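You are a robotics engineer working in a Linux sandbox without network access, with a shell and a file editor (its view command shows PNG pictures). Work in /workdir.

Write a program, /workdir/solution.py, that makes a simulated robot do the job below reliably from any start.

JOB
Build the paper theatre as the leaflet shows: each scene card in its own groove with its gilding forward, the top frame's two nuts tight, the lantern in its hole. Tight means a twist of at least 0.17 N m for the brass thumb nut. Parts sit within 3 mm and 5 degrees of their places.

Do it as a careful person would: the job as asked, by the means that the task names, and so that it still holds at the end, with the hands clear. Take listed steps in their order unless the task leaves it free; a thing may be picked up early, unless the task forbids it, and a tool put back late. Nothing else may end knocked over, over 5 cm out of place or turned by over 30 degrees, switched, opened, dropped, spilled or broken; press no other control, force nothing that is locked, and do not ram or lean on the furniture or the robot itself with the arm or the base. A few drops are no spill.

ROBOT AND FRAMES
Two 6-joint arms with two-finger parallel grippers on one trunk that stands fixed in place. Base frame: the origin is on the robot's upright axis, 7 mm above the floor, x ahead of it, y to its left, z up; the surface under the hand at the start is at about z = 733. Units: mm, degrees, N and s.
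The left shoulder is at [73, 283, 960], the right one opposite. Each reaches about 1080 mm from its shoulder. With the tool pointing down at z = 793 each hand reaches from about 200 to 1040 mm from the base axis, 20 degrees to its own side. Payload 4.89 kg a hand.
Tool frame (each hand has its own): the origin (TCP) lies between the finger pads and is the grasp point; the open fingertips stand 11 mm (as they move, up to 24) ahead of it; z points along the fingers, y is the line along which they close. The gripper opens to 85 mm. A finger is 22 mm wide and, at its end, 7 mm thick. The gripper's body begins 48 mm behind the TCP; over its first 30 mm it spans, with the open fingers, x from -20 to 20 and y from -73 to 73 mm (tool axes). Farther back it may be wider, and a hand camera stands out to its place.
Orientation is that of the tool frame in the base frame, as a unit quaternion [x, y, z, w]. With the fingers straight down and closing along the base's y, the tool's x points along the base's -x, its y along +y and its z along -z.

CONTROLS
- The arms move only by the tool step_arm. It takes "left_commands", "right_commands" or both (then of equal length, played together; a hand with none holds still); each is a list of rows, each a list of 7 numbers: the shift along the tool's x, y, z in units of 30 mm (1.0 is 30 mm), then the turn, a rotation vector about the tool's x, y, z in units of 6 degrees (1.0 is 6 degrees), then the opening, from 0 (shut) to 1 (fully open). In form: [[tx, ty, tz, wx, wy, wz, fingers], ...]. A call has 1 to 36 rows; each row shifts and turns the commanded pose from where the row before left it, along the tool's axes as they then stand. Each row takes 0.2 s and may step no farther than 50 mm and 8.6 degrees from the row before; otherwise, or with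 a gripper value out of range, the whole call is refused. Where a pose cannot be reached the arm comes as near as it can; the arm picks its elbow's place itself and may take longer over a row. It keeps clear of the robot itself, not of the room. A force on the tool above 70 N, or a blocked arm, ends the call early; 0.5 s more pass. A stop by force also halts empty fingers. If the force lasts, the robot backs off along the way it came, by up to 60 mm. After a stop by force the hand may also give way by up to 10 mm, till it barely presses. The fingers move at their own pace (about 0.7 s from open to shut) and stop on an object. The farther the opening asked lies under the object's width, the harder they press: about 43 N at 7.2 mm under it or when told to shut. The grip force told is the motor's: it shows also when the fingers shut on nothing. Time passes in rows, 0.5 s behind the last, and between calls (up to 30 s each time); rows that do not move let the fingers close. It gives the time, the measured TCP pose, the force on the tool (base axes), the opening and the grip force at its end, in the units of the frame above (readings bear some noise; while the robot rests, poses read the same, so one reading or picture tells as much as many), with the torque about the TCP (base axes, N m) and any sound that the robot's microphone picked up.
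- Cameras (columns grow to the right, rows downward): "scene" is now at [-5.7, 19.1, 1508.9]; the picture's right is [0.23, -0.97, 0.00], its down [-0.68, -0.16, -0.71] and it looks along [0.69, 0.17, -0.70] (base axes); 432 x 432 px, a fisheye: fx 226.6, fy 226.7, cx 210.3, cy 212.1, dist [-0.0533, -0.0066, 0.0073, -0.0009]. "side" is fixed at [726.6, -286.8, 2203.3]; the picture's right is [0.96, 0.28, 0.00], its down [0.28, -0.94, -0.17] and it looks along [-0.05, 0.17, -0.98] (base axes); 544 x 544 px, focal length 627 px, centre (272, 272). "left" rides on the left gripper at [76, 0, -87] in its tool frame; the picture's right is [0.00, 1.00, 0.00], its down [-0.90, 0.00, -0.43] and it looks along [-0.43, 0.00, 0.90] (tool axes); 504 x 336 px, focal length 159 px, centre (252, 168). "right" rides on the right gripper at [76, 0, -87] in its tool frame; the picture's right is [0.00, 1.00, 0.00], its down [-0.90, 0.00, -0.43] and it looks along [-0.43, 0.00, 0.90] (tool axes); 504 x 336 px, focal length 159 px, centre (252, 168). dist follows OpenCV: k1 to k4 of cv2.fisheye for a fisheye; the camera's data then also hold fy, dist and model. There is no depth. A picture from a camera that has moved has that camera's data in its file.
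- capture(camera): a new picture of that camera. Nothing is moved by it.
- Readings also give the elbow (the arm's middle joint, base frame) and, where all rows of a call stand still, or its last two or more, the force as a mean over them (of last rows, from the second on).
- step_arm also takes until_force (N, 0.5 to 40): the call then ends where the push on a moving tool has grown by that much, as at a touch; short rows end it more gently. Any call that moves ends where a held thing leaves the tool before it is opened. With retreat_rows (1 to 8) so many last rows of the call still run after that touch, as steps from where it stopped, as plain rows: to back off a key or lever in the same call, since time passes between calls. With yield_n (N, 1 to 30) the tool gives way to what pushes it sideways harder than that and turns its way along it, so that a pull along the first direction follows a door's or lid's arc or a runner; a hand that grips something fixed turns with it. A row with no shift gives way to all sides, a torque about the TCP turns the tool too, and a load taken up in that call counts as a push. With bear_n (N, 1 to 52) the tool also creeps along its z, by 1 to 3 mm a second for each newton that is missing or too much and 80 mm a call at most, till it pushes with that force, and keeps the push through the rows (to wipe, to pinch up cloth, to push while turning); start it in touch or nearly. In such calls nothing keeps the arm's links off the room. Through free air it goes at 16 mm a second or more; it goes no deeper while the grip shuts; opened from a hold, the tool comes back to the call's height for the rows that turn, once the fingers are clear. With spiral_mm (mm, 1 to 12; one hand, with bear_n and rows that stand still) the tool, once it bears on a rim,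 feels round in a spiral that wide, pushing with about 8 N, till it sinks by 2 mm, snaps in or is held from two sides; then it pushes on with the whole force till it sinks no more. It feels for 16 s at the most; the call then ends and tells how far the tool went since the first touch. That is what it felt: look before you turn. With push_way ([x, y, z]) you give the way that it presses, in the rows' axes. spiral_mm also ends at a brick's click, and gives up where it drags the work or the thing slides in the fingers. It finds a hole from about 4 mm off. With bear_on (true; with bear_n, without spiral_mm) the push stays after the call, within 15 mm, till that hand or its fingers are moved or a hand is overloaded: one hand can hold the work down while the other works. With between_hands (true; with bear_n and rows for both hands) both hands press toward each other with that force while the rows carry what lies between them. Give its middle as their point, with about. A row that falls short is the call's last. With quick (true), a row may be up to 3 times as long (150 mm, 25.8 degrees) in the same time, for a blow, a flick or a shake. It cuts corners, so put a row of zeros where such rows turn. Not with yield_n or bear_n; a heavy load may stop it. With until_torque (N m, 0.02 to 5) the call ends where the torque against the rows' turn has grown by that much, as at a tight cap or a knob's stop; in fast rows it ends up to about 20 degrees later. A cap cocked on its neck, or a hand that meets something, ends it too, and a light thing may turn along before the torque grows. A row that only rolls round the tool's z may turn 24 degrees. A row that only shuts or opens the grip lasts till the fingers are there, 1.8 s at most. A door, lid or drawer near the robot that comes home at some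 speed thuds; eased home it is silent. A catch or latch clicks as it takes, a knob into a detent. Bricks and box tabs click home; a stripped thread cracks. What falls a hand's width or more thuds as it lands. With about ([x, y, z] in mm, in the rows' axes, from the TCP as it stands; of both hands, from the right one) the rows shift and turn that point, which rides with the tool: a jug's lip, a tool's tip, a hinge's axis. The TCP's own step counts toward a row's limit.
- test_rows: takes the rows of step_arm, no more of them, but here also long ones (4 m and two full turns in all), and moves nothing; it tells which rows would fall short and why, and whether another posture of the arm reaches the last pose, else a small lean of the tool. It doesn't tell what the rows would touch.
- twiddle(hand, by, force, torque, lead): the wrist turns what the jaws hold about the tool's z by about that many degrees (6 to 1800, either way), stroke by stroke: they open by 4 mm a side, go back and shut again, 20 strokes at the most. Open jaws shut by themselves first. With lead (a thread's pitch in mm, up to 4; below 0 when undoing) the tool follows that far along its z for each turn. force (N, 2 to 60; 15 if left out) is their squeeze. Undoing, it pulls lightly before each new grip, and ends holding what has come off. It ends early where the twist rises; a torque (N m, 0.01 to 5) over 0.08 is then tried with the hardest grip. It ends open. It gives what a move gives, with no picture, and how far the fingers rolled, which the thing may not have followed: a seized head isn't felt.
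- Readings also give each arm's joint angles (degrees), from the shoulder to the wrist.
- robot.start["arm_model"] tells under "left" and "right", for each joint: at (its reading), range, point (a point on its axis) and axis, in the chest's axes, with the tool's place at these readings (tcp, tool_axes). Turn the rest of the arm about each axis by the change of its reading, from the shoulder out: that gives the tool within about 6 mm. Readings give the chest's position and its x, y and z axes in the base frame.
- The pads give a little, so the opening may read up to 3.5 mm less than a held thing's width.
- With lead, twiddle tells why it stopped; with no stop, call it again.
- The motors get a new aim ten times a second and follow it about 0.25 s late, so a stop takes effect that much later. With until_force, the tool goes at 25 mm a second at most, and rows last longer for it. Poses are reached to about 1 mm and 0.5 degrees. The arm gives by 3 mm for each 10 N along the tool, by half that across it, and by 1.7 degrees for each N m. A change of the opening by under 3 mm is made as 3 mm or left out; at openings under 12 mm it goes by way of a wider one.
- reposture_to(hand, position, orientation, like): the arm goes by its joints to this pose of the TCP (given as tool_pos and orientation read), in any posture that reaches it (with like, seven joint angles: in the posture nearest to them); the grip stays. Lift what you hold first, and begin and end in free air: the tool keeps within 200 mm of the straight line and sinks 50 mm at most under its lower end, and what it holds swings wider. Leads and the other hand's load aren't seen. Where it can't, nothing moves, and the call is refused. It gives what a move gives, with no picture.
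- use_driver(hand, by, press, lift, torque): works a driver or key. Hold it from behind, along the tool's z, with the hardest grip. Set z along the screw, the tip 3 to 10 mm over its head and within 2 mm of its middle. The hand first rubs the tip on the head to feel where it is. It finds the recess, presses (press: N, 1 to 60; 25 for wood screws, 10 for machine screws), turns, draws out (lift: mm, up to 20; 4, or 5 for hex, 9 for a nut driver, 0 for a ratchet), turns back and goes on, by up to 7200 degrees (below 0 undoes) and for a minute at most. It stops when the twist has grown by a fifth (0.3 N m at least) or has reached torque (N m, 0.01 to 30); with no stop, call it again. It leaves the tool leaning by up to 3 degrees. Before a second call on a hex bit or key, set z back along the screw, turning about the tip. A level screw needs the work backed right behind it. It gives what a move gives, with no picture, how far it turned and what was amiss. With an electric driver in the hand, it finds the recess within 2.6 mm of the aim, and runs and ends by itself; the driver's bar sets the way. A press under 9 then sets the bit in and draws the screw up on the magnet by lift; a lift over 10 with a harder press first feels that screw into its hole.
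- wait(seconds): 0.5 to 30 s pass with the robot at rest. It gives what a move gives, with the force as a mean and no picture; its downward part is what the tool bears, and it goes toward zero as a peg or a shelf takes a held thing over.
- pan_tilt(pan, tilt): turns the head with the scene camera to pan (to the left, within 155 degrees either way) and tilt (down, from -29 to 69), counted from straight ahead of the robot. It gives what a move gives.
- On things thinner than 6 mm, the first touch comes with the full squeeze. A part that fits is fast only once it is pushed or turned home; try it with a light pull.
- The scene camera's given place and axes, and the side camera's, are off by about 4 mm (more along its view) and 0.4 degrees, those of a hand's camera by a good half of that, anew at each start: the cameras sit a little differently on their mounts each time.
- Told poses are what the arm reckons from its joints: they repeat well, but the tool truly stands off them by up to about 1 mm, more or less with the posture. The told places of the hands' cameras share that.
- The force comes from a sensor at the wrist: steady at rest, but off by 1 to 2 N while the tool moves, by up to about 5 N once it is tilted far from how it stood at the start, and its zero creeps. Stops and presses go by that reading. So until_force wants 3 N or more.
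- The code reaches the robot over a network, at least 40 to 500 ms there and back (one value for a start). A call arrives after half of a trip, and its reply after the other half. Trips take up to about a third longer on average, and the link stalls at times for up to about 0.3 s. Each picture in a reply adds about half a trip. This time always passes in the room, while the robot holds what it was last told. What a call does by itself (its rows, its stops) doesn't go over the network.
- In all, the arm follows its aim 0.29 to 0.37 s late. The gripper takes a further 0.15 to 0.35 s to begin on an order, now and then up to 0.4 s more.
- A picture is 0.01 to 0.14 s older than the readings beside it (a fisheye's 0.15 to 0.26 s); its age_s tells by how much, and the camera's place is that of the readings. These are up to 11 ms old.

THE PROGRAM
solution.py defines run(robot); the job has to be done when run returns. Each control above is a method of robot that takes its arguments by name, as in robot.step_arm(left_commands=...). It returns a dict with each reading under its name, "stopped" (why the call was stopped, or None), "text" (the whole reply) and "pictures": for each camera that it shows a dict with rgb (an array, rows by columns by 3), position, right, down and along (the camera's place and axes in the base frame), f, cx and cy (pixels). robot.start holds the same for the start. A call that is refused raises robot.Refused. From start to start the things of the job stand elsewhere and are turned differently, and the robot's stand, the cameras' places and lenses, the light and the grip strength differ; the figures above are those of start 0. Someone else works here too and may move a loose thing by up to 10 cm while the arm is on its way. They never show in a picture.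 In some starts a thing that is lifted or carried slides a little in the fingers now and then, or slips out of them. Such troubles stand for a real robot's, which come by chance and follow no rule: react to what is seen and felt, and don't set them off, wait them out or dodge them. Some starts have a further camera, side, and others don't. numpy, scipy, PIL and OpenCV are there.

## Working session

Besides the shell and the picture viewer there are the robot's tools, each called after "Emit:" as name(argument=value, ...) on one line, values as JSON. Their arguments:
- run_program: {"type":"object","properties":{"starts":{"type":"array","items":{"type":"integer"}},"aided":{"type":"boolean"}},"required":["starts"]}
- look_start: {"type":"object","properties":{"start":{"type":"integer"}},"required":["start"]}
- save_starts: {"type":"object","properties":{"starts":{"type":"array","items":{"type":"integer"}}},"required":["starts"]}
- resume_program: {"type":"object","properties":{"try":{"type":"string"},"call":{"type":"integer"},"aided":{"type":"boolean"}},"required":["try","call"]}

Start 0 reads:
time_s: 0.0
left_tool_pos: [626.6, 339.7, 1076.8]
left_orientation: [0.001, 1.0, -0.002, 0.0]
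left_wrist_force: [0.0, 0.0, 0.0]
left_moment: [0.0, 0.0, 0.0]
left_grip_width: 85.2
left_gripper_force: 0.1
left_joint angles: [-5.6, 9.3, 0.0, 89.6, 98.9, 89.8, -5.7]
left_elbow: [129.0, 420.1, 1379.0]
right_tool_pos: [673.6, -257.7, 1038.2]
right_orientation: [0.0, 1.0, 0.0, 0.0]
right_wrist_force: [0.0, 0.0, 0.0]
right_moment: [0.0, 0.0, 0.0]
right_grip_width: 85.2
right_gripper_force: 0.1
right_joint angles: [2.6, 18.8, 0.0, 83.3, 102.1, 90.0, 2.7]
right_elbow: [196.1, -407.0, 1362.1]
chest position: [0.0, 0.2, 960.1]
chest axes: [[1.0, -0.0004, 0.0], [0.0004, 1.0, 0.0], [0.0, 0.0, 1.0]]
head pan, tilt: [13.4, 44.5]
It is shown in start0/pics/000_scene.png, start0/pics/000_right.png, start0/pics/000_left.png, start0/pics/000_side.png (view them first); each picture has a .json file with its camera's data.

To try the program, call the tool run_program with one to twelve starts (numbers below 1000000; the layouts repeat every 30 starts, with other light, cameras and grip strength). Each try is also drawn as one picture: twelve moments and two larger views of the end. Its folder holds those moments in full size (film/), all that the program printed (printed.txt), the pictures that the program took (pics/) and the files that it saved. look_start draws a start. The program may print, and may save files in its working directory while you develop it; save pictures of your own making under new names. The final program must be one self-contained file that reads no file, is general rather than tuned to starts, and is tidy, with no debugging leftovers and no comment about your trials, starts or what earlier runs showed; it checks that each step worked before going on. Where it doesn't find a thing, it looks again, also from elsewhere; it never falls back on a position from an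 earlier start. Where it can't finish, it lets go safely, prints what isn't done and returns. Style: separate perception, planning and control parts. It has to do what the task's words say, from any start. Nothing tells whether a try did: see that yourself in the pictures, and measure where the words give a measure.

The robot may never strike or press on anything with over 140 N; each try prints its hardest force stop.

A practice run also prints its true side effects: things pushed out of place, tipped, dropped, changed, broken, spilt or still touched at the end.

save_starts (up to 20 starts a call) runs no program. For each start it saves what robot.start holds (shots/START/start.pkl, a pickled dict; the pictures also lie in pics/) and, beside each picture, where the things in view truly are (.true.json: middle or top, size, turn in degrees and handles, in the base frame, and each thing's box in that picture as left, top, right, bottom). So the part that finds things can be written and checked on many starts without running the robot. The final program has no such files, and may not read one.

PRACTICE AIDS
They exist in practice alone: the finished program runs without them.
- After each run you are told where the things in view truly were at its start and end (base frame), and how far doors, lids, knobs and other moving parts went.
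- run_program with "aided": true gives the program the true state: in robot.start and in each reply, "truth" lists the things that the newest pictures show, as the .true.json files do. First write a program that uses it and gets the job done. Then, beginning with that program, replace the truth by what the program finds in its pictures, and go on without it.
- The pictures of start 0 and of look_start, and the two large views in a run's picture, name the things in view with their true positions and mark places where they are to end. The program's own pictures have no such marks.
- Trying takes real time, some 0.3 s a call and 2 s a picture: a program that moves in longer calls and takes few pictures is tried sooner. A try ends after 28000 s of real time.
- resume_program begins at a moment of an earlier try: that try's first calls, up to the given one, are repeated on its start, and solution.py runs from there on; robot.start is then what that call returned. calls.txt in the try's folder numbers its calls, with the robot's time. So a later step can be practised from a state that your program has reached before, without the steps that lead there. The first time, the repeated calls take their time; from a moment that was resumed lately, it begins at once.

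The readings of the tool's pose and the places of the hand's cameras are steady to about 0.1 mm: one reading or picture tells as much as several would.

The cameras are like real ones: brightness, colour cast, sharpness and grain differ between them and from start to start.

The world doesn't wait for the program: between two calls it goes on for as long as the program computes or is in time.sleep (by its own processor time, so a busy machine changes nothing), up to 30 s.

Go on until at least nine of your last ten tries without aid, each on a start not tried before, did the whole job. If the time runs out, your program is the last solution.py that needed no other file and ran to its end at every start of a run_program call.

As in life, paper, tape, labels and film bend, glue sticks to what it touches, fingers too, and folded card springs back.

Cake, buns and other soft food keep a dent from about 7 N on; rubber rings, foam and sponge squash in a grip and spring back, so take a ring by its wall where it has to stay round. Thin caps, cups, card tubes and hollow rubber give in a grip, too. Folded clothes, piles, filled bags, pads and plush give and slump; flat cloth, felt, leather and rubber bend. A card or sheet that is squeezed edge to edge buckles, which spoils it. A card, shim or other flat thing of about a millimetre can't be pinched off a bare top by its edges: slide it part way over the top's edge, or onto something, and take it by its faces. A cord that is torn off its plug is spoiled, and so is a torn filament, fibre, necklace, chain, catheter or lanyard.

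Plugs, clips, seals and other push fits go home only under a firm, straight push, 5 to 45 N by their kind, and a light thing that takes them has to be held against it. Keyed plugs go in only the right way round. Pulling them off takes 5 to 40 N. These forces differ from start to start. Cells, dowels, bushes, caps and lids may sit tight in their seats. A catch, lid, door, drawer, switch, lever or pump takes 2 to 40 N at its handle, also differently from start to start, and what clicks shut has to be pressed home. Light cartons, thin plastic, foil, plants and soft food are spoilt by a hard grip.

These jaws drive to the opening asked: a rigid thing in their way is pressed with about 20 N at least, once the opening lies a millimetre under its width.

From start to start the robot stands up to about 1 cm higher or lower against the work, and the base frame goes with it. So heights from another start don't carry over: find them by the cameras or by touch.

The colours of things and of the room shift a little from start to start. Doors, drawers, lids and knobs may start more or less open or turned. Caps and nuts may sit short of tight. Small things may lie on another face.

```bash
cd /workdir; ls -laR . | head -50; for f in start0/pics/*.json; do echo $f; cat $f; echo; done; nproc; free -g; python3 -c "import cv2,scipy,numpy,sys;print(cv2.__version__,scipy.__version__,numpy.__version__,sys.version)"
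```

```text
.:
total 16
drwxr-xr-x  4 agent agent 4096 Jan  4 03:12 .
drwxr-xr-x 22 root  root  4096 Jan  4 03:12 ..
drwxr-xr-x  2 agent agent 4096 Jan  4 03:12 pics
drwxr-xr-x  3 agent agent 4096 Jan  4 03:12 start0

./pics:
total 8
drwxr-xr-x 2 agent agent 4096 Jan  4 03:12 .
drwxr-xr-x 4 agent agent 4096 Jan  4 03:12 ..

./start0:
total 12
drwxr-xr-x 3 agent agent 4096 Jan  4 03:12 .
drwxr-xr-x 4 agent agent 4096 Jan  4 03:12 ..
drwxr-xr-x 2 agent agent 4096 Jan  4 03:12 pics

./start0/pics:
total 1168
drwxr-xr-x 2 agent agent   4096 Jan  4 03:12 .
drwxr-xr-x 3 agent agent   4096 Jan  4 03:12 ..
-rw-r--r-- 1 agent agent    195 Jan  1  1970 000_left.json
-rw-r--r-- 1 agent agent 247351 Jan  1  1970 000_left.png
-rw-r--r-- 1 agent agent    194 Jan  1  1970 000_right.json
-rw-r--r-- 1 agent agent 253026 Jan  1  1970 000_right.png
-rw-r--r-- 1 agent agent    270 Jan  1  1970 000_scene.json
-rw-r--r-- 1 agent agent 248297 Jan  1  1970 000_scene.png
-rw-r--r-- 1 agent agent    195 Jan  1  1970 000_side.json
-rw-r--r-- 1 agent agent 414196 Jan  1  1970 000_side.png
start0/pics/000_left.json
{"position": [551.7, 340.4, 1164.7], "right": [0.0031, 1.0, -0.0016], "down": [0.9026, -0.0021, 0.4305], "along": [0.4305, -0.0028, -0.9026], "f": 158.9, "cx": 252.0, "cy": 168.0, "age_s": 0.036}
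start0/pics/000_right.json
{"position": [597.4, -257.3, 1124.5], "right": [0.0021, 1.0, 0.001], "down": [0.9026, -0.0024, 0.4305], "along": [0.4305, -0.0001, -0.9026], "f": 158.9, "cx": 252.0, "cy": 168.0, "age_s": 0.035}
start0/pics/000_scene.json
{"position": [-5.7, 19.1, 1508.9], "right": [0.232, -0.9727, 0.0], "down": [-0.6818, -0.1626, -0.7132], "along": [0.6937, 0.1654, -0.701], "f": 226.6, "cx": 210.3, "cy": 212.1, "fy": 226.7, "dist": [-0.0533, -0.0066, 0.0073, -0.0009], "model": "fisheye", "age_s": 0.221}
start0/pics/000_side.json
{"position": [726.6, -286.8, 2203.3], "right": [0.9586, 0.2848, 0.0], "down": [0.2805, -0.944, -0.1738], "along": [-0.0495, 0.1666, -0.9848], "f": 627.3, "cx": 272.0, "cy": 272.0, "age_s": 0.034}
2
               total        used        free      shared  buff/cache   available
Mem:               3           0           3           0           0           3
Swap:              0           0           0
4.12.0 1.16.1 2.3.5 3.13.15 (main, Aug  5 2026, 12:25:43) [GCC 15.3.0]
```

View /workdir/start0/pics/000_scene.png

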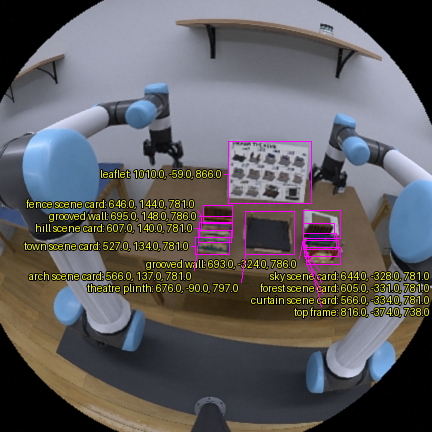

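View /workdir/start0/pics/000_right.png

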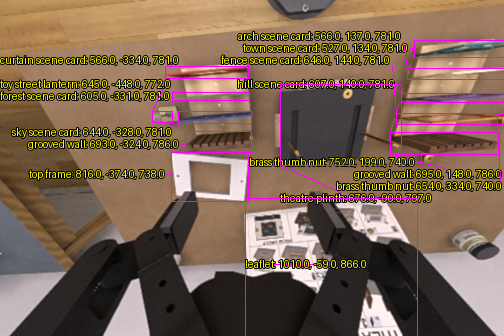

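View /workdir/start0/pics/000_left.png

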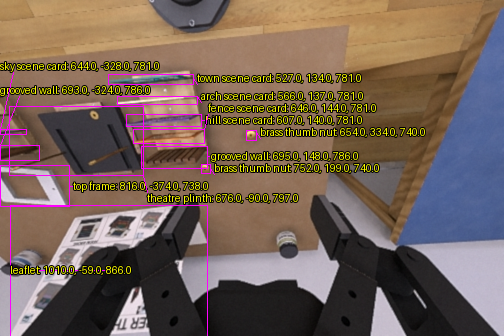

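View /workdir/start0/pics/000_side.png

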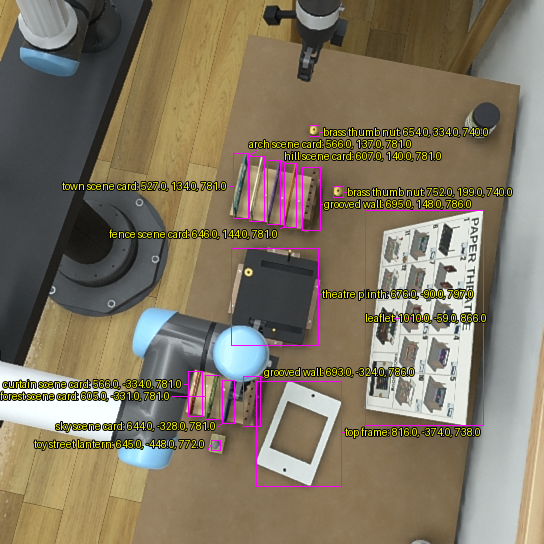

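Emit:
save_starts(starts=[0,1,2,3,4,5,6,7,8,9])

```text
shots/0: start.pkl, pics/000_scene.true.json, pics/000_right.true.json, pics/000_left.true.json, pics/000_side.true.json
shots/1: start.pkl, pics/000_scene.true.json, pics/000_right.true.json, pics/000_left.true.json, pics/000_side.true.json
shots/2: start.pkl, pics/000_scene.true.json, pics/000_right.true.json, pics/000_left.true.json, pics/000_side.true.json
shots/3: start.pkl, pics/000_scene.true.json, pics/000_right.true.json, pics/000_left.true.json, pics/000_side.true.json
shots/4: start.pkl, pics/000_scene.true.json, pics/000_right.true.json, pics/000_left.true.json, pics/000_side.true.json
shots/5: start.pkl, pics/000_scene.true.json, pics/000_right.true.json, pics/000_left.true.json, pics/000_side.true.json
shots/6: start.pkl, pics/000_scene.true.json, pics/000_right.true.json, pics/000_left.true.json, pics/000_side.true.json
shots/7: start.pkl, pics/000_scene.true.json, pics/000_right.true.json, pics/000_left.true.json, pics/000_side.true.json
shots/8: start.pkl, pics/000_scene.true.json, pics/000_right.true.json, pics/000_left.true.json, pics/000_side.true.json
shots/9: start.pkl, pics/000_scene.true.json, pics/000_right.true.json, pics/000_left.true.json, pics/000_side.true.json
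```

Emit:
look_start(start=1)

```text
time_s: 0.0
left_tool_pos: [594.2, 477.1, 1035.0]
left_orientation: [0.0, 1.0, 0.0, 0.0]
left_wrist_force: [0.0, 0.0, 0.0]
left_moment: [0.0, 0.0, 0.0]
left_grip_width: 85.2
left_gripper_force: 0.1
left_joint angles: [-20.6, 5.8, 0.0, 99.9, 105.7, 90.0, -20.6]
left_elbow: [101.9, 428.1, 1383.0]
right_tool_pos: [601.0, -74.1, 1001.7]
right_orientation: [0.0, 1.0, 0.0, 0.0]
right_wrist_force: [0.0, 0.0, 0.0]
right_moment: [0.0, 0.0, 0.0]
right_grip_width: 85.2
right_gripper_force: 0.0
right_joint angles: [20.6, 21.0, 0.0, 85.7, 106.8, 90.0, 20.6]
right_elbow: [200.0, -360.3, 1357.2]
chest position: [-0.2, 0.2, 959.8]
chest axes: [[1.0, -0.0002, 0.0], [0.0002, 1.0, 0.0], [0.0, 0.0, 1.0]]
head pan, tilt: [6.1, 46.0]
pictures: runs/002_start1/pics/000_scene.png, runs/002_start1/pics/000_right.png, runs/002_start1/pics/000_left.png, runs/002_start1/pics/000_side.png
```

```bash
cd /workdir; ls shots/0/pics; cat shots/0/pics/000_side.true.json; echo; python3 -c "
import pickle
d=pickle.load(open('shots/0/start.pkl','rb'))
for k,v in d.items():
    if k!='pictures': print(k,':',v)
for k,v in d['pictures'].items(): print(k,{a:(b if a!='rgb' else b.shape) for a,b in v.items()})
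"
```

```text
000_left.json
000_left.png
000_left.true.json
000_right.json
000_right.png
000_right.true.json
000_scene.json
000_scene.png
000_scene.true.json
000_side.json
000_side.png
000_side.true.json
{"time_s": 0.0, "things": [{"name": "grooved wall", "centre": [695.0, 148.0, 786.0], "size": [14.0, 124.0, 96.0], "yaw": -175.0, "tilt": 0, "foot_top_z": [738.0, 834.0], "box": [302, 167, 320, 230]}, {"name": "grooved wall", "centre": [693.0, -324.0, 786.0], "size": [14.0, 124.0, 96.0], "yaw": -175.0, "tilt": 0, "foot_top_z": [738.0, 834.0], "box": [243, 376, 260, 426]}, {"name": "sky scene card", "centre": [644.0, -328.0, 781.0], "size": [134.0, 3.0, 86.0], "yaw": -85.0, "tilt": 1, "foot_top_z": [738.0, 824.0], "box": [222, 380, 234, 423]}, {"name": "hill scene card", "centre": [607.0, 140.0, 781.0], "size": [134.0, 3.0, 86.0], "yaw": -85.0, "tilt": 0, "foot_top_z": [738.0, 824.0], "box": [267, 160, 280, 224]}, {"name": "town scene card", "centre": [527.0, 134.0, 781.0], "size": [134.0, 3.0, 86.0], "yaw": -85.0, "tilt": 0, "foot_top_z": [738.0, 824.0], "box": [233, 153, 248, 218]}, {"name": "forest scene card", "centre": [605.0, -331.0, 781.0], "size": [134.0, 3.0, 86.0], "yaw": -85.0, "tilt": 0, "foot_top_z": [738.0, 824.0], "box": [205, 375, 219, 419]}, {"name": "fence scene card", "centre": [646.0, 144.0, 781.0], "size": [134.0, 3.0, 86.0], "yaw": -85.0, "tilt": 1, "foot_top_z": [738.0, 824.0], "box": [284, 163, 296, 227]}, {"name": "curtain scene card", "centre": [566.0, -334.0, 781.0], "size": [134.0, 3.0, 86.0], "yaw": -85.0, "tilt": 1, "foot_top_z": [738.0, 824.0], "box": [188, 371, 202, 416]}, {"name": "arch scene card", "centre": [566.0, 137.0, 781.0], "size": [134.0, 3.0, 86.0], "yaw": -85.0, "tilt": 2, "foot_top_z": [738.0, 824.0], "box": [249, 156, 264, 221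]}, {"name": "top frame", "centre": [816.0, -374.0, 738.0], "size": [198.0, 132.0, 9.0], "yaw": -96.0, "tilt": 0, "foot_top_z": [733.0, 742.0], "box": [256, 381, 341, 486]}, {"name": "toy street lantern", "centre": [645.0, -448.0, 772.0], "size": [15.0, 15.0, 67.0], "yaw": -85.0, "tilt": 0, "foot_top_z": [738.0, 805.0], "box": [211, 440, 220, 450]}, {"name": "brass thumb nut", "centre": [752.0, 199.0, 740.0], "size": [25.0, 25.0, 14.0], "yaw": 108.0, "tilt": 0, "foot_top_z": [733.0, 747.0], "box": [333, 186, 343, 197]}, {"name": "brass thumb nut", "centre": [654.0, 334.0, 740.0], "size": [25.0, 25.0, 14.0], "yaw": 66.0, "tilt": 0, "foot_top_z": [733.0, 747.0], "box": [309, 125, 319, 136]}, {"name": "theatre plinth", "centre": [676.0, -90.0, 797.0], "size": [200.0, 172.0, 128.0], "yaw": -85.0, "tilt": 0, "foot_top_z": [733.0, 861.0], "box": [231, 248, 318, 345]}, {"name": "leaflet", "centre": [1010.0, -59.0, 866.0], "size": [420.0, 193.0, 265.0], "yaw": -82.0, "tilt": 0, "foot_top_z": [733.0, 999.0], "box": [365, 210, 483, 425]}]}
stopped : None
text : time_s: 0.0
left_tool_pos: [626.6, 339.7, 1076.8]
left_orientation: [0.001, 1.0, -0.002, 0.0]
left_wrist_force: [0.0, 0.0, 0.0]
left_moment: [0.0, 0.0, 0.0]
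left_grip_width: 85.2
left_gripper_force: 0.1
left_joint angles: [-5.6, 9.3, 0.0, 89.6, 98.9, 89.8, -5.7]
left_elbow: [129.0, 420.1, 1379.0]
right_tool_pos: [673.6, -257.7, 1038.2]
right_orientation: [0.0, 1.0, 0.0, 0.0]
right_wrist_force: [0.0, 0.0, 0.0]
right_moment: [0.0, 0.0, 0.0]
right_grip_width: 85.2
right_gripper_force: 0.1
right_joint angles: [2.6, 18.8, 0.0, 83.3, 102.1, 90.0, 2.7]
right_elbow: [196.1, -407.0, 1362.1]
chest position: [0.0, 0.2, 960.1]
chest axes: [[1.0, -0.0004, 0.0], [0.0004, 1.0, 0.0], [0.0, 0.0, 1.0]]
head pan, tilt: [13.4, 44.5]
time_s : 0.0
left_tool_pos : [626.6, 339.7, 1076.8]
left_orientation : [0.001, 1.0, -0.002, 0.0]
left_wrist_force : [0.0, 0.0, 0.0]
left_moment : [0.0, 0.0, 0.0]
left_grip_width : 85.2
left_gripper_force : 0.1
left_joint angles : [-5.6, 9.3, 0.0, 89.6, 98.9, 89.8, -5.7]
left_elbow : [129.0, 420.1, 1379.0]
right_tool_pos : [673.6, -257.7, 1038.2]
right_orientation : [0.0, 1.0, 0.0, 0.0]
right_wrist_force : [0.0, 0.0, 0.0]
right_moment : [0.0, 0.0, 0.0]
right_grip_width : 85.2
right_gripper_force : 0.1
right_joint angles : [2.6, 18.8, 0.0, 83.3, 102.1, 90.0, 2.7]
right_elbow : [196.1, -407.0, 1362.1]
chest position : [0.0, 0.2, 960.1]
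chest axes : [[1.0, -0.0004, 0.0], [0.0004, 1.0, 0.0], [0.0, 0.0, 1.0]]
head pan, tilt : [13.4, 44.5]
arm_model : {'left': {'at': [-5.59, 9.3, 0.0, 89.6, 98.91, 89.85, -5.66], 'range': [[-170.0, 170.0], [-95.0, 112.0], [0.0, 0.0], [2.0, 164.0], [-66.0, 273.0], [-170.0, 170.0], [-175.0, 175.0]], 'point': [[60.0, 420.0, 0.0], [73.4, 282.7, 0.0], [73.4, 282.7, 0.0], [129.0, 419.7, 419.4], [514.5, 457.4, 358.8], [526.8, 331.0, 358.8], [626.4, 340.5, 258.8]], 'axis': [[0.0, 0.0, -1.0], [-0.0974, 0.9952, 0.0], [0.0, 0.0, 0.0], [-0.0974, 0.9952, 0.0], [0.0974, -0.9952, 0.0], [0.9952, 0.0974, 0.0003], [-0.0005, 0.0026, 1.0]], 'slides': [False, False, False, False, False, False, False], 'tcp': [626.5, 340.1, 116.8], 'tool_axes': [[-1.0, 0.0013, -0.0005], [0.0013, 1.0, -0.0026], [0.0005, -0.0026, -1.0]]}, 'right': {'at': [2.64, 18.8, 0.0, 83.27, 102.1, 90.0, 2.67], 'range': [[-170.0, 170.0], [-95.0, 112.0], [0.0, 0.0], [2.0, 164.0], [-66.0, 273.0], [-170.0, 170.0], [-175.0, 175.0]], 'point': [[60.0, -420.0, 0.0], [53.6, -282.1, 0.0], [53.6, -282.1, 0.0], [196.5, -406.7, 402.3], [579.4, -389.0, 320.3], [573.6, -262.1, 320.3], [673.5, -257.5, 220.4]], 'axis': [[0.0, 0.0, 1.0], [-0.0461, 0.9989, 0.0], [0.0, 0.0, 0.0], [-0.0461, 0.9989, 0.0], [0.0461, -0.9989, 0.0], [-0.9989, -0.0461, -0.0005], [0.0005, 0.0001, -1.0]], 'slides': [False, False, False, False, False, False, False], 'tcp': [673.6, -257.5, 78.3], 'tool_axes': [[-1.0, 0.0004, -0.0005], [0.0004, 1.0, 0.0001], [0.0005, 0.0001, -1.0]]}}
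scene {'position': array([  -5.7,   19.1, 1508.9]), 'right': array([ 0.232 , -0.9727,  0.    ]), 'down': array([-0.6818, -0.1626, -0.7132]), 'along': array([ 0.6937,  0.1654, -0.701 ]), 'f': 226.6, 'cx': 210.3, 'cy': 212.1, 'fy': 226.7, 'dist': array([-0.0533, -0.0066,  0.0073, -0.0009]), 'model': 'fisheye', 'age_s': 0.221, 'rgb': (432, 432, 3)}
right {'position': array([ 597.4, -257.3, 1124.5]), 'right': array([0.0021, 1.    , 0.001 ]), 'down': array([ 0.9026, -0.0024,  0.4305]), 'along': array([ 4.305e-01, -1.000e-04, -9.026e-01]), 'f': 158.9, 'cx': 252.0, 'cy': 168.0, 'age_s': 0.035, 'rgb': (336, 504, 3)}
left {'position': array([ 551.7,  340.4, 1164.7]), 'right': array([ 0.0031,  1.    , -0.0016]), 'down': array([ 0.9026, -0.0021,  0.4305]), 'along': array([ 0.4305, -0.0028, -0.9026]), 'f': 158.9, 'cx': 252.0, 'cy': 168.0, 'age_s': 0.036, 'rgb': (336, 504, 3)}
side {'position': array([ 726.6, -286.8, 2203.3]), 'right': array([0.9586, 0.2848, 0.    ]), 'down': array([ 0.2805, -0.944 , -0.1738]), 'along': array([-0.0495,  0.1666, -0.9848]), 'f': 627.3, 'cx': 272.0, 'cy': 272.0, 'age_s': 0.034, 'rgb': (544, 544, 3)}
```

View /workdir/runs/002_start1/pics/000_side.png

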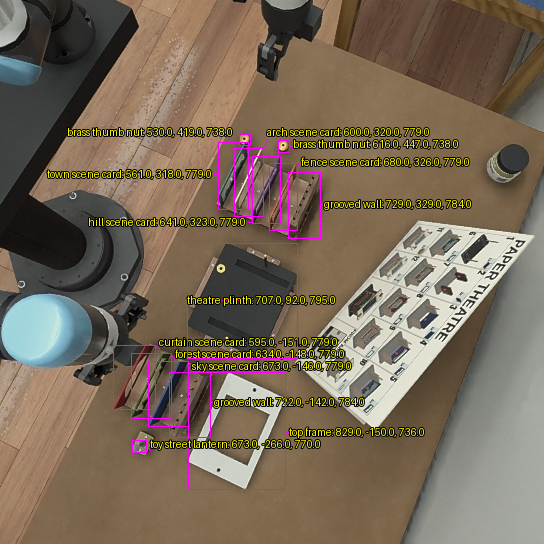

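View /workdir/runs/002_start1/pics/000_right.png

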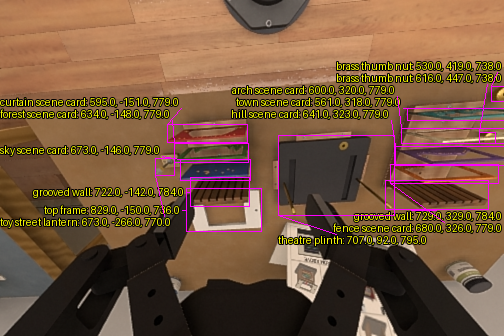

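Emit:
save_starts(starts=[10,11,12,13,14,15,16,17,18,19,20,21,22,23,24,25,26,27,28,29])

```text
shots/10: start.pkl, pics/000_scene.true.json, pics/000_right.true.json, pics/000_left.true.json, pics/000_side.true.json
shots/11: start.pkl, pics/000_scene.true.json, pics/000_right.true.json, pics/000_left.true.json, pics/000_side.true.json
shots/12: start.pkl, pics/000_scene.true.json, pics/000_right.true.json, pics/000_left.true.json, pics/000_side.true.json
shots/13: start.pkl, pics/000_scene.true.json, pics/000_right.true.json, pics/000_left.true.json, pics/000_side.true.json
shots/14: start.pkl, pics/000_scene.true.json, pics/000_right.true.json, pics/000_left.true.json, pics/000_side.true.json
shots/15: start.pkl, pics/000_scene.true.json, pics/000_right.true.json, pics/000_left.true.json, pics/000_side.true.json
shots/16: start.pkl, pics/000_scene.true.json, pics/000_right.true.json, pics/000_left.true.json, pics/000_side.true.json
shots/17: start.pkl, pics/000_scene.true.json, pics/000_right.true.json, pics/000_left.true.json, pics/000_side.true.json
shots/18: start.pkl, pics/000_scene.true.json, pics/000_right.true.json, pics/000_left.true.json, pics/000_side.true.json
shots/19: start.pkl, pics/000_scene.true.json, pics/000_right.true.json, pics/000_left.true.json, pics/000_side.true.json
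shots/20: start.pkl, pics/000_scene.true.json, pics/000_right.true.json, pics/000_left.true.json, pics/000_side.true.json
shots/21: start.pkl, pics/000_scene.true.json, pics/000_right.true.json, pics/000_left.true.json, pics/000_side.true.json
shots/22: start.pkl, pics/000_scene.true.json, pics/000_right.true.json, pics/000_left.true.json, pics/000_side.true.json
shots/23: start.pkl, pics/000_scene.true.json, pics/000_right.true.json, pics/000_left.true.json, pics/000_side.true.json
shots/24: start.pkl, pics/000_scene.true.json, pics/000_right.true.json, pics/000_left.true.json, pics/000_side.true.json
shots/25: start.pkl, pics/000_scene.true.json, pics/000_right.true.json, pics/000_left.true.json, pics/000_side.true.json
shots/26: start.pkl, pics/000_scene.true.json, pics/000_right.true.json, pics/000_left.true.json, pics/000_side.true.json
shots/27: start.pkl, pics/000_scene.true.json, pics/000_right.true.json, pics/000_left.true.json, pics/000_side.true.json
shots/28: start.pkl, pics/000_scene.true.json, pics/000_right.true.json, pics/000_left.true.json, pics/000_side.true.json
shots/29: start.pkl, pics/000_scene.true.json, pics/000_right.true.json, pics/000_left.true.json, pics/000_side.true.json
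```

```bash
cd /workdir; cat > dump.py <<'E'
import json,glob,numpy as np,pickle
for s in range(30):
    th={}
    fs=glob.glob(f'shots/{s}/pics/*.true.json')
    if not fs: continue
    for f in fs:
        for t in json.load(open(f))['things']:
            th[(t['name'],tuple(t['centre']))]=t
    p=[t for t in th.values() if t['name']=='theatre plinth'][0]
    a=np.radians(p['yaw']+90); R=np.array([[np.cos(a),np.sin(a)],[-np.sin(a),np.cos(a)]])
    d=pickle.load(open(f'shots/{s}/start.pkl','rb'))
    print(s,'plinth',p['centre'],p['yaw']+90,p['foot_top_z'],list(d['pictures']),d['left_tool_pos'],d['right_tool_pos'])
    o=[]
    for t in sorted(th.values(),key=lambda t:t['name']):
        if t is p: continue
        q=R@(np.array(t['centre'][:2])-p['centre'][:2])
        o.append(f"{t['name'].split()[0] if 'card' in t['name'] else t['name'].split()[-1]}({q[0]:.0f},{q[1]:.0f},{(t['yaw']-p['yaw']+180)%360-180:.0f}{',t%d'%t['tilt'] if t['tilt']>2 else ''})")
    print('   ',' '.join(o))
E
python3 dump.py
```

```text
0 plinth [676.0, -90.0, 797.0] 5.0 [733.0, 861.0] ['scene', 'right', 'left', 'side'] [626.6, 339.7, 1076.8] [673.6, -257.7, 1038.2]
    arch(-90,236,0) nut(101,281,-167) nut(15,424,151) curtain(-131,-233,0) fence(-9,236,0) forest(-92,-234,0) wall(40,235,-90) wall(-3,-235,-90) hill(-49,235,0) leaflet(335,2,3) sky(-53,-234,0) frame(115,-295,-11) town(-129,236,0) lantern(-62,-354,0)
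1 plinth [707.0, 92.0, 795.0] 4.0 [731.0, 859.0] ['scene', 'right', 'left', 'side'] [594.2, 477.1, 1035.0] [601.0, -74.1, 1001.7]
    arch(-91,235,0) nut(-66,360,-78) nut(-154,339,158) curtain(-129,-235,0) fence(-11,235,0) forest(-90,-234,0) wall(38,235,-90) wall(-1,-234,-90) hill(-50,235,0) sky(-51,-235,0) frame(105,-250,0) town(-130,236,0) lantern(-59,-355,0)
2 plinth [718.0, -97.0, 798.0] 4.0 [734.0, 862.0] ['scene', 'right', 'left', 'side'] [514.6, 222.6, 1009.9] [512.5, -226.3, 1061.1]
    arch(-90,236,0) nut(-133,30,-28) nut(-165,327,-163) curtain(-131,-233,0) fence(-11,235,0) forest(-92,-234,0) wall(38,235,-90) wall(-3,-234,-90) hill(-49,236,0) sky(-52,-234,0) frame(135,-267,23) town(-129,237,0) lantern(-63,-354,0)
3 plinth [657.0, -37.0, 797.0] -1.0 [733.0, 861.0] ['scene', 'right', 'left', 'side'] [558.3, 379.1, 1064.5] [551.5, -99.6, 1009.0]
    arch(-89,235,0) nut(-8,351,-71) nut(-135,381,30) curtain(-130,-234,0) fence(-9,235,0) forest(-91,-235,0) wall(40,235,-90) wall(-3,-235,-90) hill(-48,235,0) sky(-53,-235,0) frame(98,-241,6) town(-128,236,0) lantern(-62,-355,0)
4 plinth [644.0, -33.0, 806.0] 5.0 [742.0, 870.0] ['scene', 'right', 'left', 'side'] [582.2, 391.0, 1000.9] [702.0, -270.3, 1006.6]
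    arch(-91,236,0) nut(5,496,-84) nut(148,89,-109) curtain(-129,-235,0) fence(-11,235,0) forest(-90,-235,0) wall(39,236,-90) wall(-1,-235,-90) hill(-50,235,0) leaflet(342,-53,-13) sky(-51,-234,0) frame(96,-228,-6) town(-129,235,0) lantern(-60,-355,0)
5 plinth [709.0, 27.0, 810.0] -2.0 [746.0, 874.0] ['scene', 'right', 'left', 'side'] [582.4, 383.7, 990.2] [597.5, -155.4, 1021.2]
    arch(-92,235,0) nut(126,172,-44) nut(-31,356,-125) curtain(-128,-236,0) fence(-12,235,0) forest(-89,-235,0) wall(37,235,-90) wall(-1,-235,-90) hill(-51,234,0) sky(-50,-235,0) frame(165,-308,-85) town(-131,235,0) lantern(-59,-355,0)
6 plinth [590.0, -63.0, 812.0] 5.0 [748.0, 876.0] ['scene', 'right', 'left', 'side'] [690.3, 348.0, 1054.3] [688.7, -264.2, 1050.2]
    arch(-92,235,0) nut(71,408,61) nut(170,39,43) curtain(-129,-235,0) fence(-12,235,0) lid(410,520,4) forest(-91,-235,0) wall(38,236,-90) wall(-2,-235,-90) hill(-51,235,0) leaflet(336,23,7) sky(-52,-234,0) frame(111,-241,9) town(-130,235,0) lantern(-60,-355,0)
7 plinth [589.0, -186.0, 813.0] -5.0 [749.0, 877.0] ['scene', 'right', 'left', 'side'] [549.7, 108.4, 1006.3] [528.4, -297.1, 991.5]
    arch(-92,235,0) nut(78,379,18) nut(-135,26,-107) curtain(-129,-235,0) fence(-12,235,0) forest(-90,-235,0) wall(38,235,-90) wall(-2,-235,-90) hill(-51,234,0) leaflet(268,31,20) sky(-51,-235,0) frame(159,-335,101) town(-130,235,0) lantern(-59,-355,0)
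8 plinth [653.0, -117.0, 799.0] 1.0 [735.0, 863.0] ['scene', 'right', 'left', 'side'] [549.6, 269.4, 990.0] [691.9, -335.5, 1021.4]
    arch(-91,235,0) nut(-180,291,173) nut(-100,352,96) curtain(-129,-236,0) fence(-11,234,0) forest(-90,-235,0) wall(38,234,-90) wall(-2,-235,-90) hill(-50,235,0) leaflet(275,101,17) sky(-51,-235,0) frame(96,-309,2) town(-130,234,0) lantern(-60,-355,0)
9 plinth [615.0, -204.0, 812.0] -6.0 [748.0, 876.0] ['scene', 'right', 'left', 'side'] [536.0, 161.4, 1068.9] [644.0, -377.1, 1029.7]
    arch(-89,235,0) nut(86,247,-170) nut(-151,95,64) curtain(-129,-235,0) fence(-10,235,0) forest(-91,-235,0) wall(40,234,-90) wall(-2,-236,-90) hill(-48,235,0) leaflet(306,116,16) sky(-52,-235,0) frame(142,-282,16) town(-128,236,0) lantern(-61,-354,0)
10 plinth [696.0, 38.0, 794.0] 1.0 [730.0, 858.0] ['scene', 'right', 'left', 'side'] [578.9, 446.5, 1076.1] [550.9, -104.4, 969.2]
    arch(-91,236,0) nut(-9,452,-31) nut(131,247,114) curtain(-129,-235,0) fence(-11,235,0) forest(-90,-234,0) wall(38,235,-90) wall(-2,-235,-90) hill(-50,236,0) sky(-51,-234,0) frame(138,-278,-9) town(-130,235,0) lantern(-60,-355,0)
11 plinth [748.0, -178.0, 814.0] -6.0 [750.0, 878.0] ['scene', 'right', 'left', 'side'] [623.1, 207.5, 997.7] [572.3, -325.3, 1054.7]
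    arch(-90,235,0) nut(26,408,-93) nut(168,302,12) curtain(-129,-235,0) fence(-11,235,0) forest(-90,-235,0) wall(39,235,-90) wall(-2,-235,-90) hill(-49,235,0) sky(-52,-235,0) frame(90,-267,-1) town(-129,236,0) lantern(-60,-355,0)
12 plinth [637.0, -175.0, 809.0] -6.0 [745.0, 873.0] ['scene', 'right', 'left', 'side'] [688.0, 239.2, 1002.5] [545.6, -282.0, 1066.7]
    arch(-90,236,0) nut(-148,362,-5) nut(-56,441,-7) curtain(-130,-234,0) fence(-11,235,0) forest(-91,-235,0) wall(39,235,-90) wall(-2,-235,-90) hill(-49,235,0) sky(-52,-235,0) frame(100,-283,1) town(-129,236,0) lantern(-61,-354,0)
13 plinth [600.0, -57.0, 810.0] -1.0 [746.0, 874.0] ['scene', 'right', 'left', 'side'] [534.3, 306.7, 1049.6] [606.8, -269.5, 1067.6]
    arch(-93,234,0) nut(93,472,167) nut(-133,53,-98) curtain(-128,-236,0) fence(-13,235,0) forest(-89,-236,0) wall(36,235,-90) wall(-1,-235,-90) hill(-52,234,0) sky(-50,-236,0) frame(179,-244,9) town(-132,234,0) lantern(-58,-356,0)
14 plinth [734.0, -227.0, 798.0] -6.0 [734.0, 862.0] ['scene', 'right', 'left', 'side'] [551.5, 100.7, 1081.9] [587.4, -399.0, 1026.0]
    arch(-91,236,0) nut(126,300,-147) nut(-156,14,-165) curtain(-129,-235,0) fence(-11,235,0) forest(-90,-235,0) wall(39,235,-90) wall(-2,-235,-90) hill(-50,235,0) sky(-52,-235,0) frame(214,-285,-9) town(-129,236,0) lantern(-60,-354,0)
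15 plinth [735.0, -91.0, 797.0] -4.0 [733.0, 861.0] ['scene', 'right', 'left', 'side'] [636.1, 379.3, 1035.5] [531.3, -179.2, 1044.3]
    arch(-90,235,0) nut(-160,96,46) nut(-158,350,-22) curtain(-130,-235,0) fence(-9,235,0) forest(-92,-235,0) wall(40,234,-90) wall(-4,-236,-90) hill(-49,235,0) sky(-53,-235,0) frame(104,-332,175) town(-129,236,0) lantern(-62,-355,0)
16 plinth [729.0, -12.0, 808.0] 0.0 [744.0, 872.0] ['scene', 'right', 'left', 'side'] [667.0, 399.9, 1086.3] [546.8, -124.5, 987.7]
    arch(-91,235,0) nut(26,431,73) nut(161,65,-45) curtain(-129,-235,0) fence(-11,235,0) forest(-90,-235,0) wall(39,235,-90) wall(-2,-235,-90) hill(-49,235,0) sky(-51,-235,0) frame(123,-277,23) town(-129,235,0) lantern(-60,-355,0)
17 plinth [715.0, 68.0, 799.0] 7.0 [735.0, 863.0] ['scene', 'right', 'left', 'side'] [543.8, 510.0, 1023.0] [549.6, -112.5, 975.6]
    arch(-89,237,0) nut(-4,348,73) nut(109,434,-93) curtain(-130,-234,0) fence(-9,236,0) forest(-92,-234,0) wall(40,235,-90) wall(-4,-234,-90) hill(-48,236,0) sky(-53,-234,0) frame(148,-283,168) town(-128,236,0) lantern(-63,-354,0)
18 plinth [665.0, -5.0, 810.0] 3.0 [746.0, 874.0] ['scene', 'right', 'left', 'side'] [673.2, 431.0, 1031.6] [541.5, -144.7, 1023.6]
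    arch(-91,234,0) nut(-131,337,-34) nut(163,60,161) curtain(-128,-236,0) fence(-11,235,0) lid(409,520,4) forest(-89,-236,0) wall(38,235,-90) wall(-1,-235,-90) hill(-50,235,0) sky(-50,-236,0) frame(99,-256,3) town(-130,234,0) lantern(-59,-355,0)
19 plinth [700.0, 49.0, 802.0] 1.0 [738.0, 866.0] ['scene', 'right', 'left', 'side'] [506.0, 402.1, 1063.7] [605.1, -136.5, 992.7]
    arch(-90,235,0) nut(59,137,-24) nut(154,136,55) curtain(-129,-235,0) fence(-10,235,0) forest(-90,-234,0) wall(39,234,-90) wall(-2,-235,-90) hill(-49,235,0) sky(-52,-235,0) frame(133,-340,83) town(-129,235,0) lantern(-61,-355,0)
20 plinth [689.0, -69.0, 805.0] 6.0 [741.0, 869.0] ['scene', 'right', 'left', 'side'] [611.9, 274.5, 991.4] [623.0, -194.5, 989.1]
    arch(-92,235,0) nut(-120,3,64) nut(125,129,174) curtain(-129,-235,0) fence(-12,234,0) forest(-90,-235,0) wall(38,235,-90) wall(-2,-235,-90) hill(-51,235,0) leaflet(287,126,2) sky(-51,-235,0) frame(200,-220,0) town(-130,235,0) lantern(-59,-355,0)
21 plinth [756.0, -126.0, 806.0] -5.0 [742.0, 870.0] ['scene', 'right', 'left', 'side'] [567.4, 250.3, 1069.6] [581.9, -308.8, 1034.5]
    arch(-92,235,0) nut(-121,394,-137) nut(155,339,118) curtain(-128,-235,0) fence(-12,235,0) forest(-90,-235,0) wall(37,235,-90) wall(-2,-235,-90) hill(-51,235,0) sky(-51,-235,0) frame(114,-340,3) town(-131,234,0) lantern(-59,-356,0)
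22 plinth [651.0, -118.0, 795.0] -6.0 [731.0, 859.0] ['scene', 'right', 'left', 'side'] [521.0, 205.5, 1079.9] [649.0, -286.6, 1074.9]
    arch(-89,236,0) nut(-130,61,-51) nut(184,184,-165) curtain(-131,-234,0) fence(-10,235,0) forest(-92,-234,0) wall(40,234,-90) wall(-4,-235,-90) hill(-48,235,0) leaflet(336,-126,-2) sky(-53,-234,0) frame(116,-286,1) town(-128,236,0) lantern(-63,-355,0)
23 plinth [599.0, -136.0, 810.0] -6.0 [746.0, 874.0] ['scene', 'right', 'left', 'side'] [525.3, 196.1, 1027.5] [573.0, -202.1, 1021.1]
    arch(-91,235,0) nut(-147,60,-133) nut(-146,433,107) curtain(-128,-236,0) fence(-12,235,0) forest(-90,-236,0) wall(38,235,-90) wall(-1,-235,-90) hill(-50,235,0) leaflet(309,-75,-1) sky(-51,-236,0) frame(122,-218,-2) town(-130,235,0) lantern(-59,-355,0)
24 plinth [718.0, -31.0, 794.0] 3.0 [730.0, 858.0] ['scene', 'right', 'left', 'side'] [554.8, 294.6, 1064.0] [559.9, -204.7, 994.7]
    arch(-92,235,0) nut(-173,14,-143) nut(110,321,-122) curtain(-127,-236,0) fence(-13,235,0) forest(-88,-236,0) wall(36,235,-90) wall(-0,-234,-90) hill(-51,235,0) sky(-49,-235,0) frame(107,-258,-3) town(-131,234,0) lantern(-58,-355,0)
25 plinth [682.0, -104.0, 813.0] -1.0 [749.0, 877.0] ['scene', 'right', 'left', 'side'] [573.6, 260.2, 1064.4] [651.1, -241.6, 1081.4]
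    arch(-90,235,0) nut(10,453,-99) nut(-123,113,176) curtain(-131,-234,0) fence(-10,235,0) forest(-92,-235,0) wall(39,235,-90) wall(-4,-235,-90) hill(-49,235,0) sky(-53,-235,0) frame(148,-277,1) town(-129,236,0) lantern(-63,-355,0)
26 plinth [725.0, 66.0, 806.0] 6.0 [742.0, 870.0] ['scene', 'right', 'left', 'side'] [545.2, 383.9, 1066.1] [559.9, -24.5, 1059.5]
    arch(-93,234,0) nut(135,399,-1) nut(-109,343,19) curtain(-127,-236,0) fence(-14,235,0) forest(-88,-236,0) wall(36,236,-90) wall(-1,-235,-90) hill(-52,235,0) sky(-50,-236,0) frame(183,-267,130) town(-132,234,0) lantern(-58,-356,0)
27 plinth [609.0, -42.0, 796.0] 0.0 [732.0, 860.0] ['scene', 'right', 'left', 'side'] [525.8, 350.9, 1073.9] [537.1, -158.5, 1051.1]
    arch(-91,235,0) nut(-156,7,-37) nut(-16,369,-104) curtain(-129,-235,0) fence(-11,235,0) forest(-91,-235,0) wall(38,235,-90) wall(-3,-235,-90) hill(-50,235,0) sky(-52,-235,0) frame(110,-244,-173) town(-130,235,0) lantern(-61,-355,0)
28 plinth [765.0, -24.0, 799.0] 7.0 [735.0, 863.0] ['scene', 'right', 'left', 'side'] [571.0, 367.2, 1067.8] [546.0, -125.2, 1043.1]
    arch(-90,235,0) nut(-108,343,-87) nut(32,438,-113) curtain(-129,-235,0) fence(-10,235,0) forest(-90,-235,0) wall(39,235,-90) wall(-2,-236,-90) hill(-49,235,0) sky(-51,-236,0) frame(94,-407,-96) town(-129,236,0) lantern(-60,-355,0)
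29 plinth [756.0, -125.0, 796.0] 2.0 [732.0, 860.0] ['scene', 'right', 'left', 'side'] [577.0, 233.0, 989.7] [631.4, -250.4, 1061.3]
    arch(-91,235,0) nut(21,361,88) nut(-171,194,40) curtain(-129,-235,0) fence(-11,236,0) forest(-91,-234,0) wall(38,235,-90) wall(-3,-235,-90) hill(-50,236,0) sky(-52,-234,0) frame(192,-333,-57) town(-129,236,0) lantern(-61,-354,0)
```

```bash
cd /workdir; mkdir -p tmp; cat > up.py <<'E'
import sys,cv2
# up.py src dst scale [x0 y0 x1 y1]
im=cv2.imread(sys.argv[1]); s=float(sys.argv[3])
if len(sys.argv)>4:
    x0,y0,x1,y1=map(int,sys.argv[4:8]); im=im[y0:y1,x0:x1]
cv2.imwrite(sys.argv[2],cv2.resize(im,None,fx=s,fy=s,interpolation=cv2.INTER_CUBIC))
E
python3 up.py shots/0/pics/000_side.png tmp/a.png 3 170 110 500 500; python3 up.py shots/0/pics/000_right.png tmp/b.png 3 130 20 504 300; python3 up.py shots/0/pics/000_scene.png tmp/c.png 6 180 130 360 280
```

```text
(no output)
```

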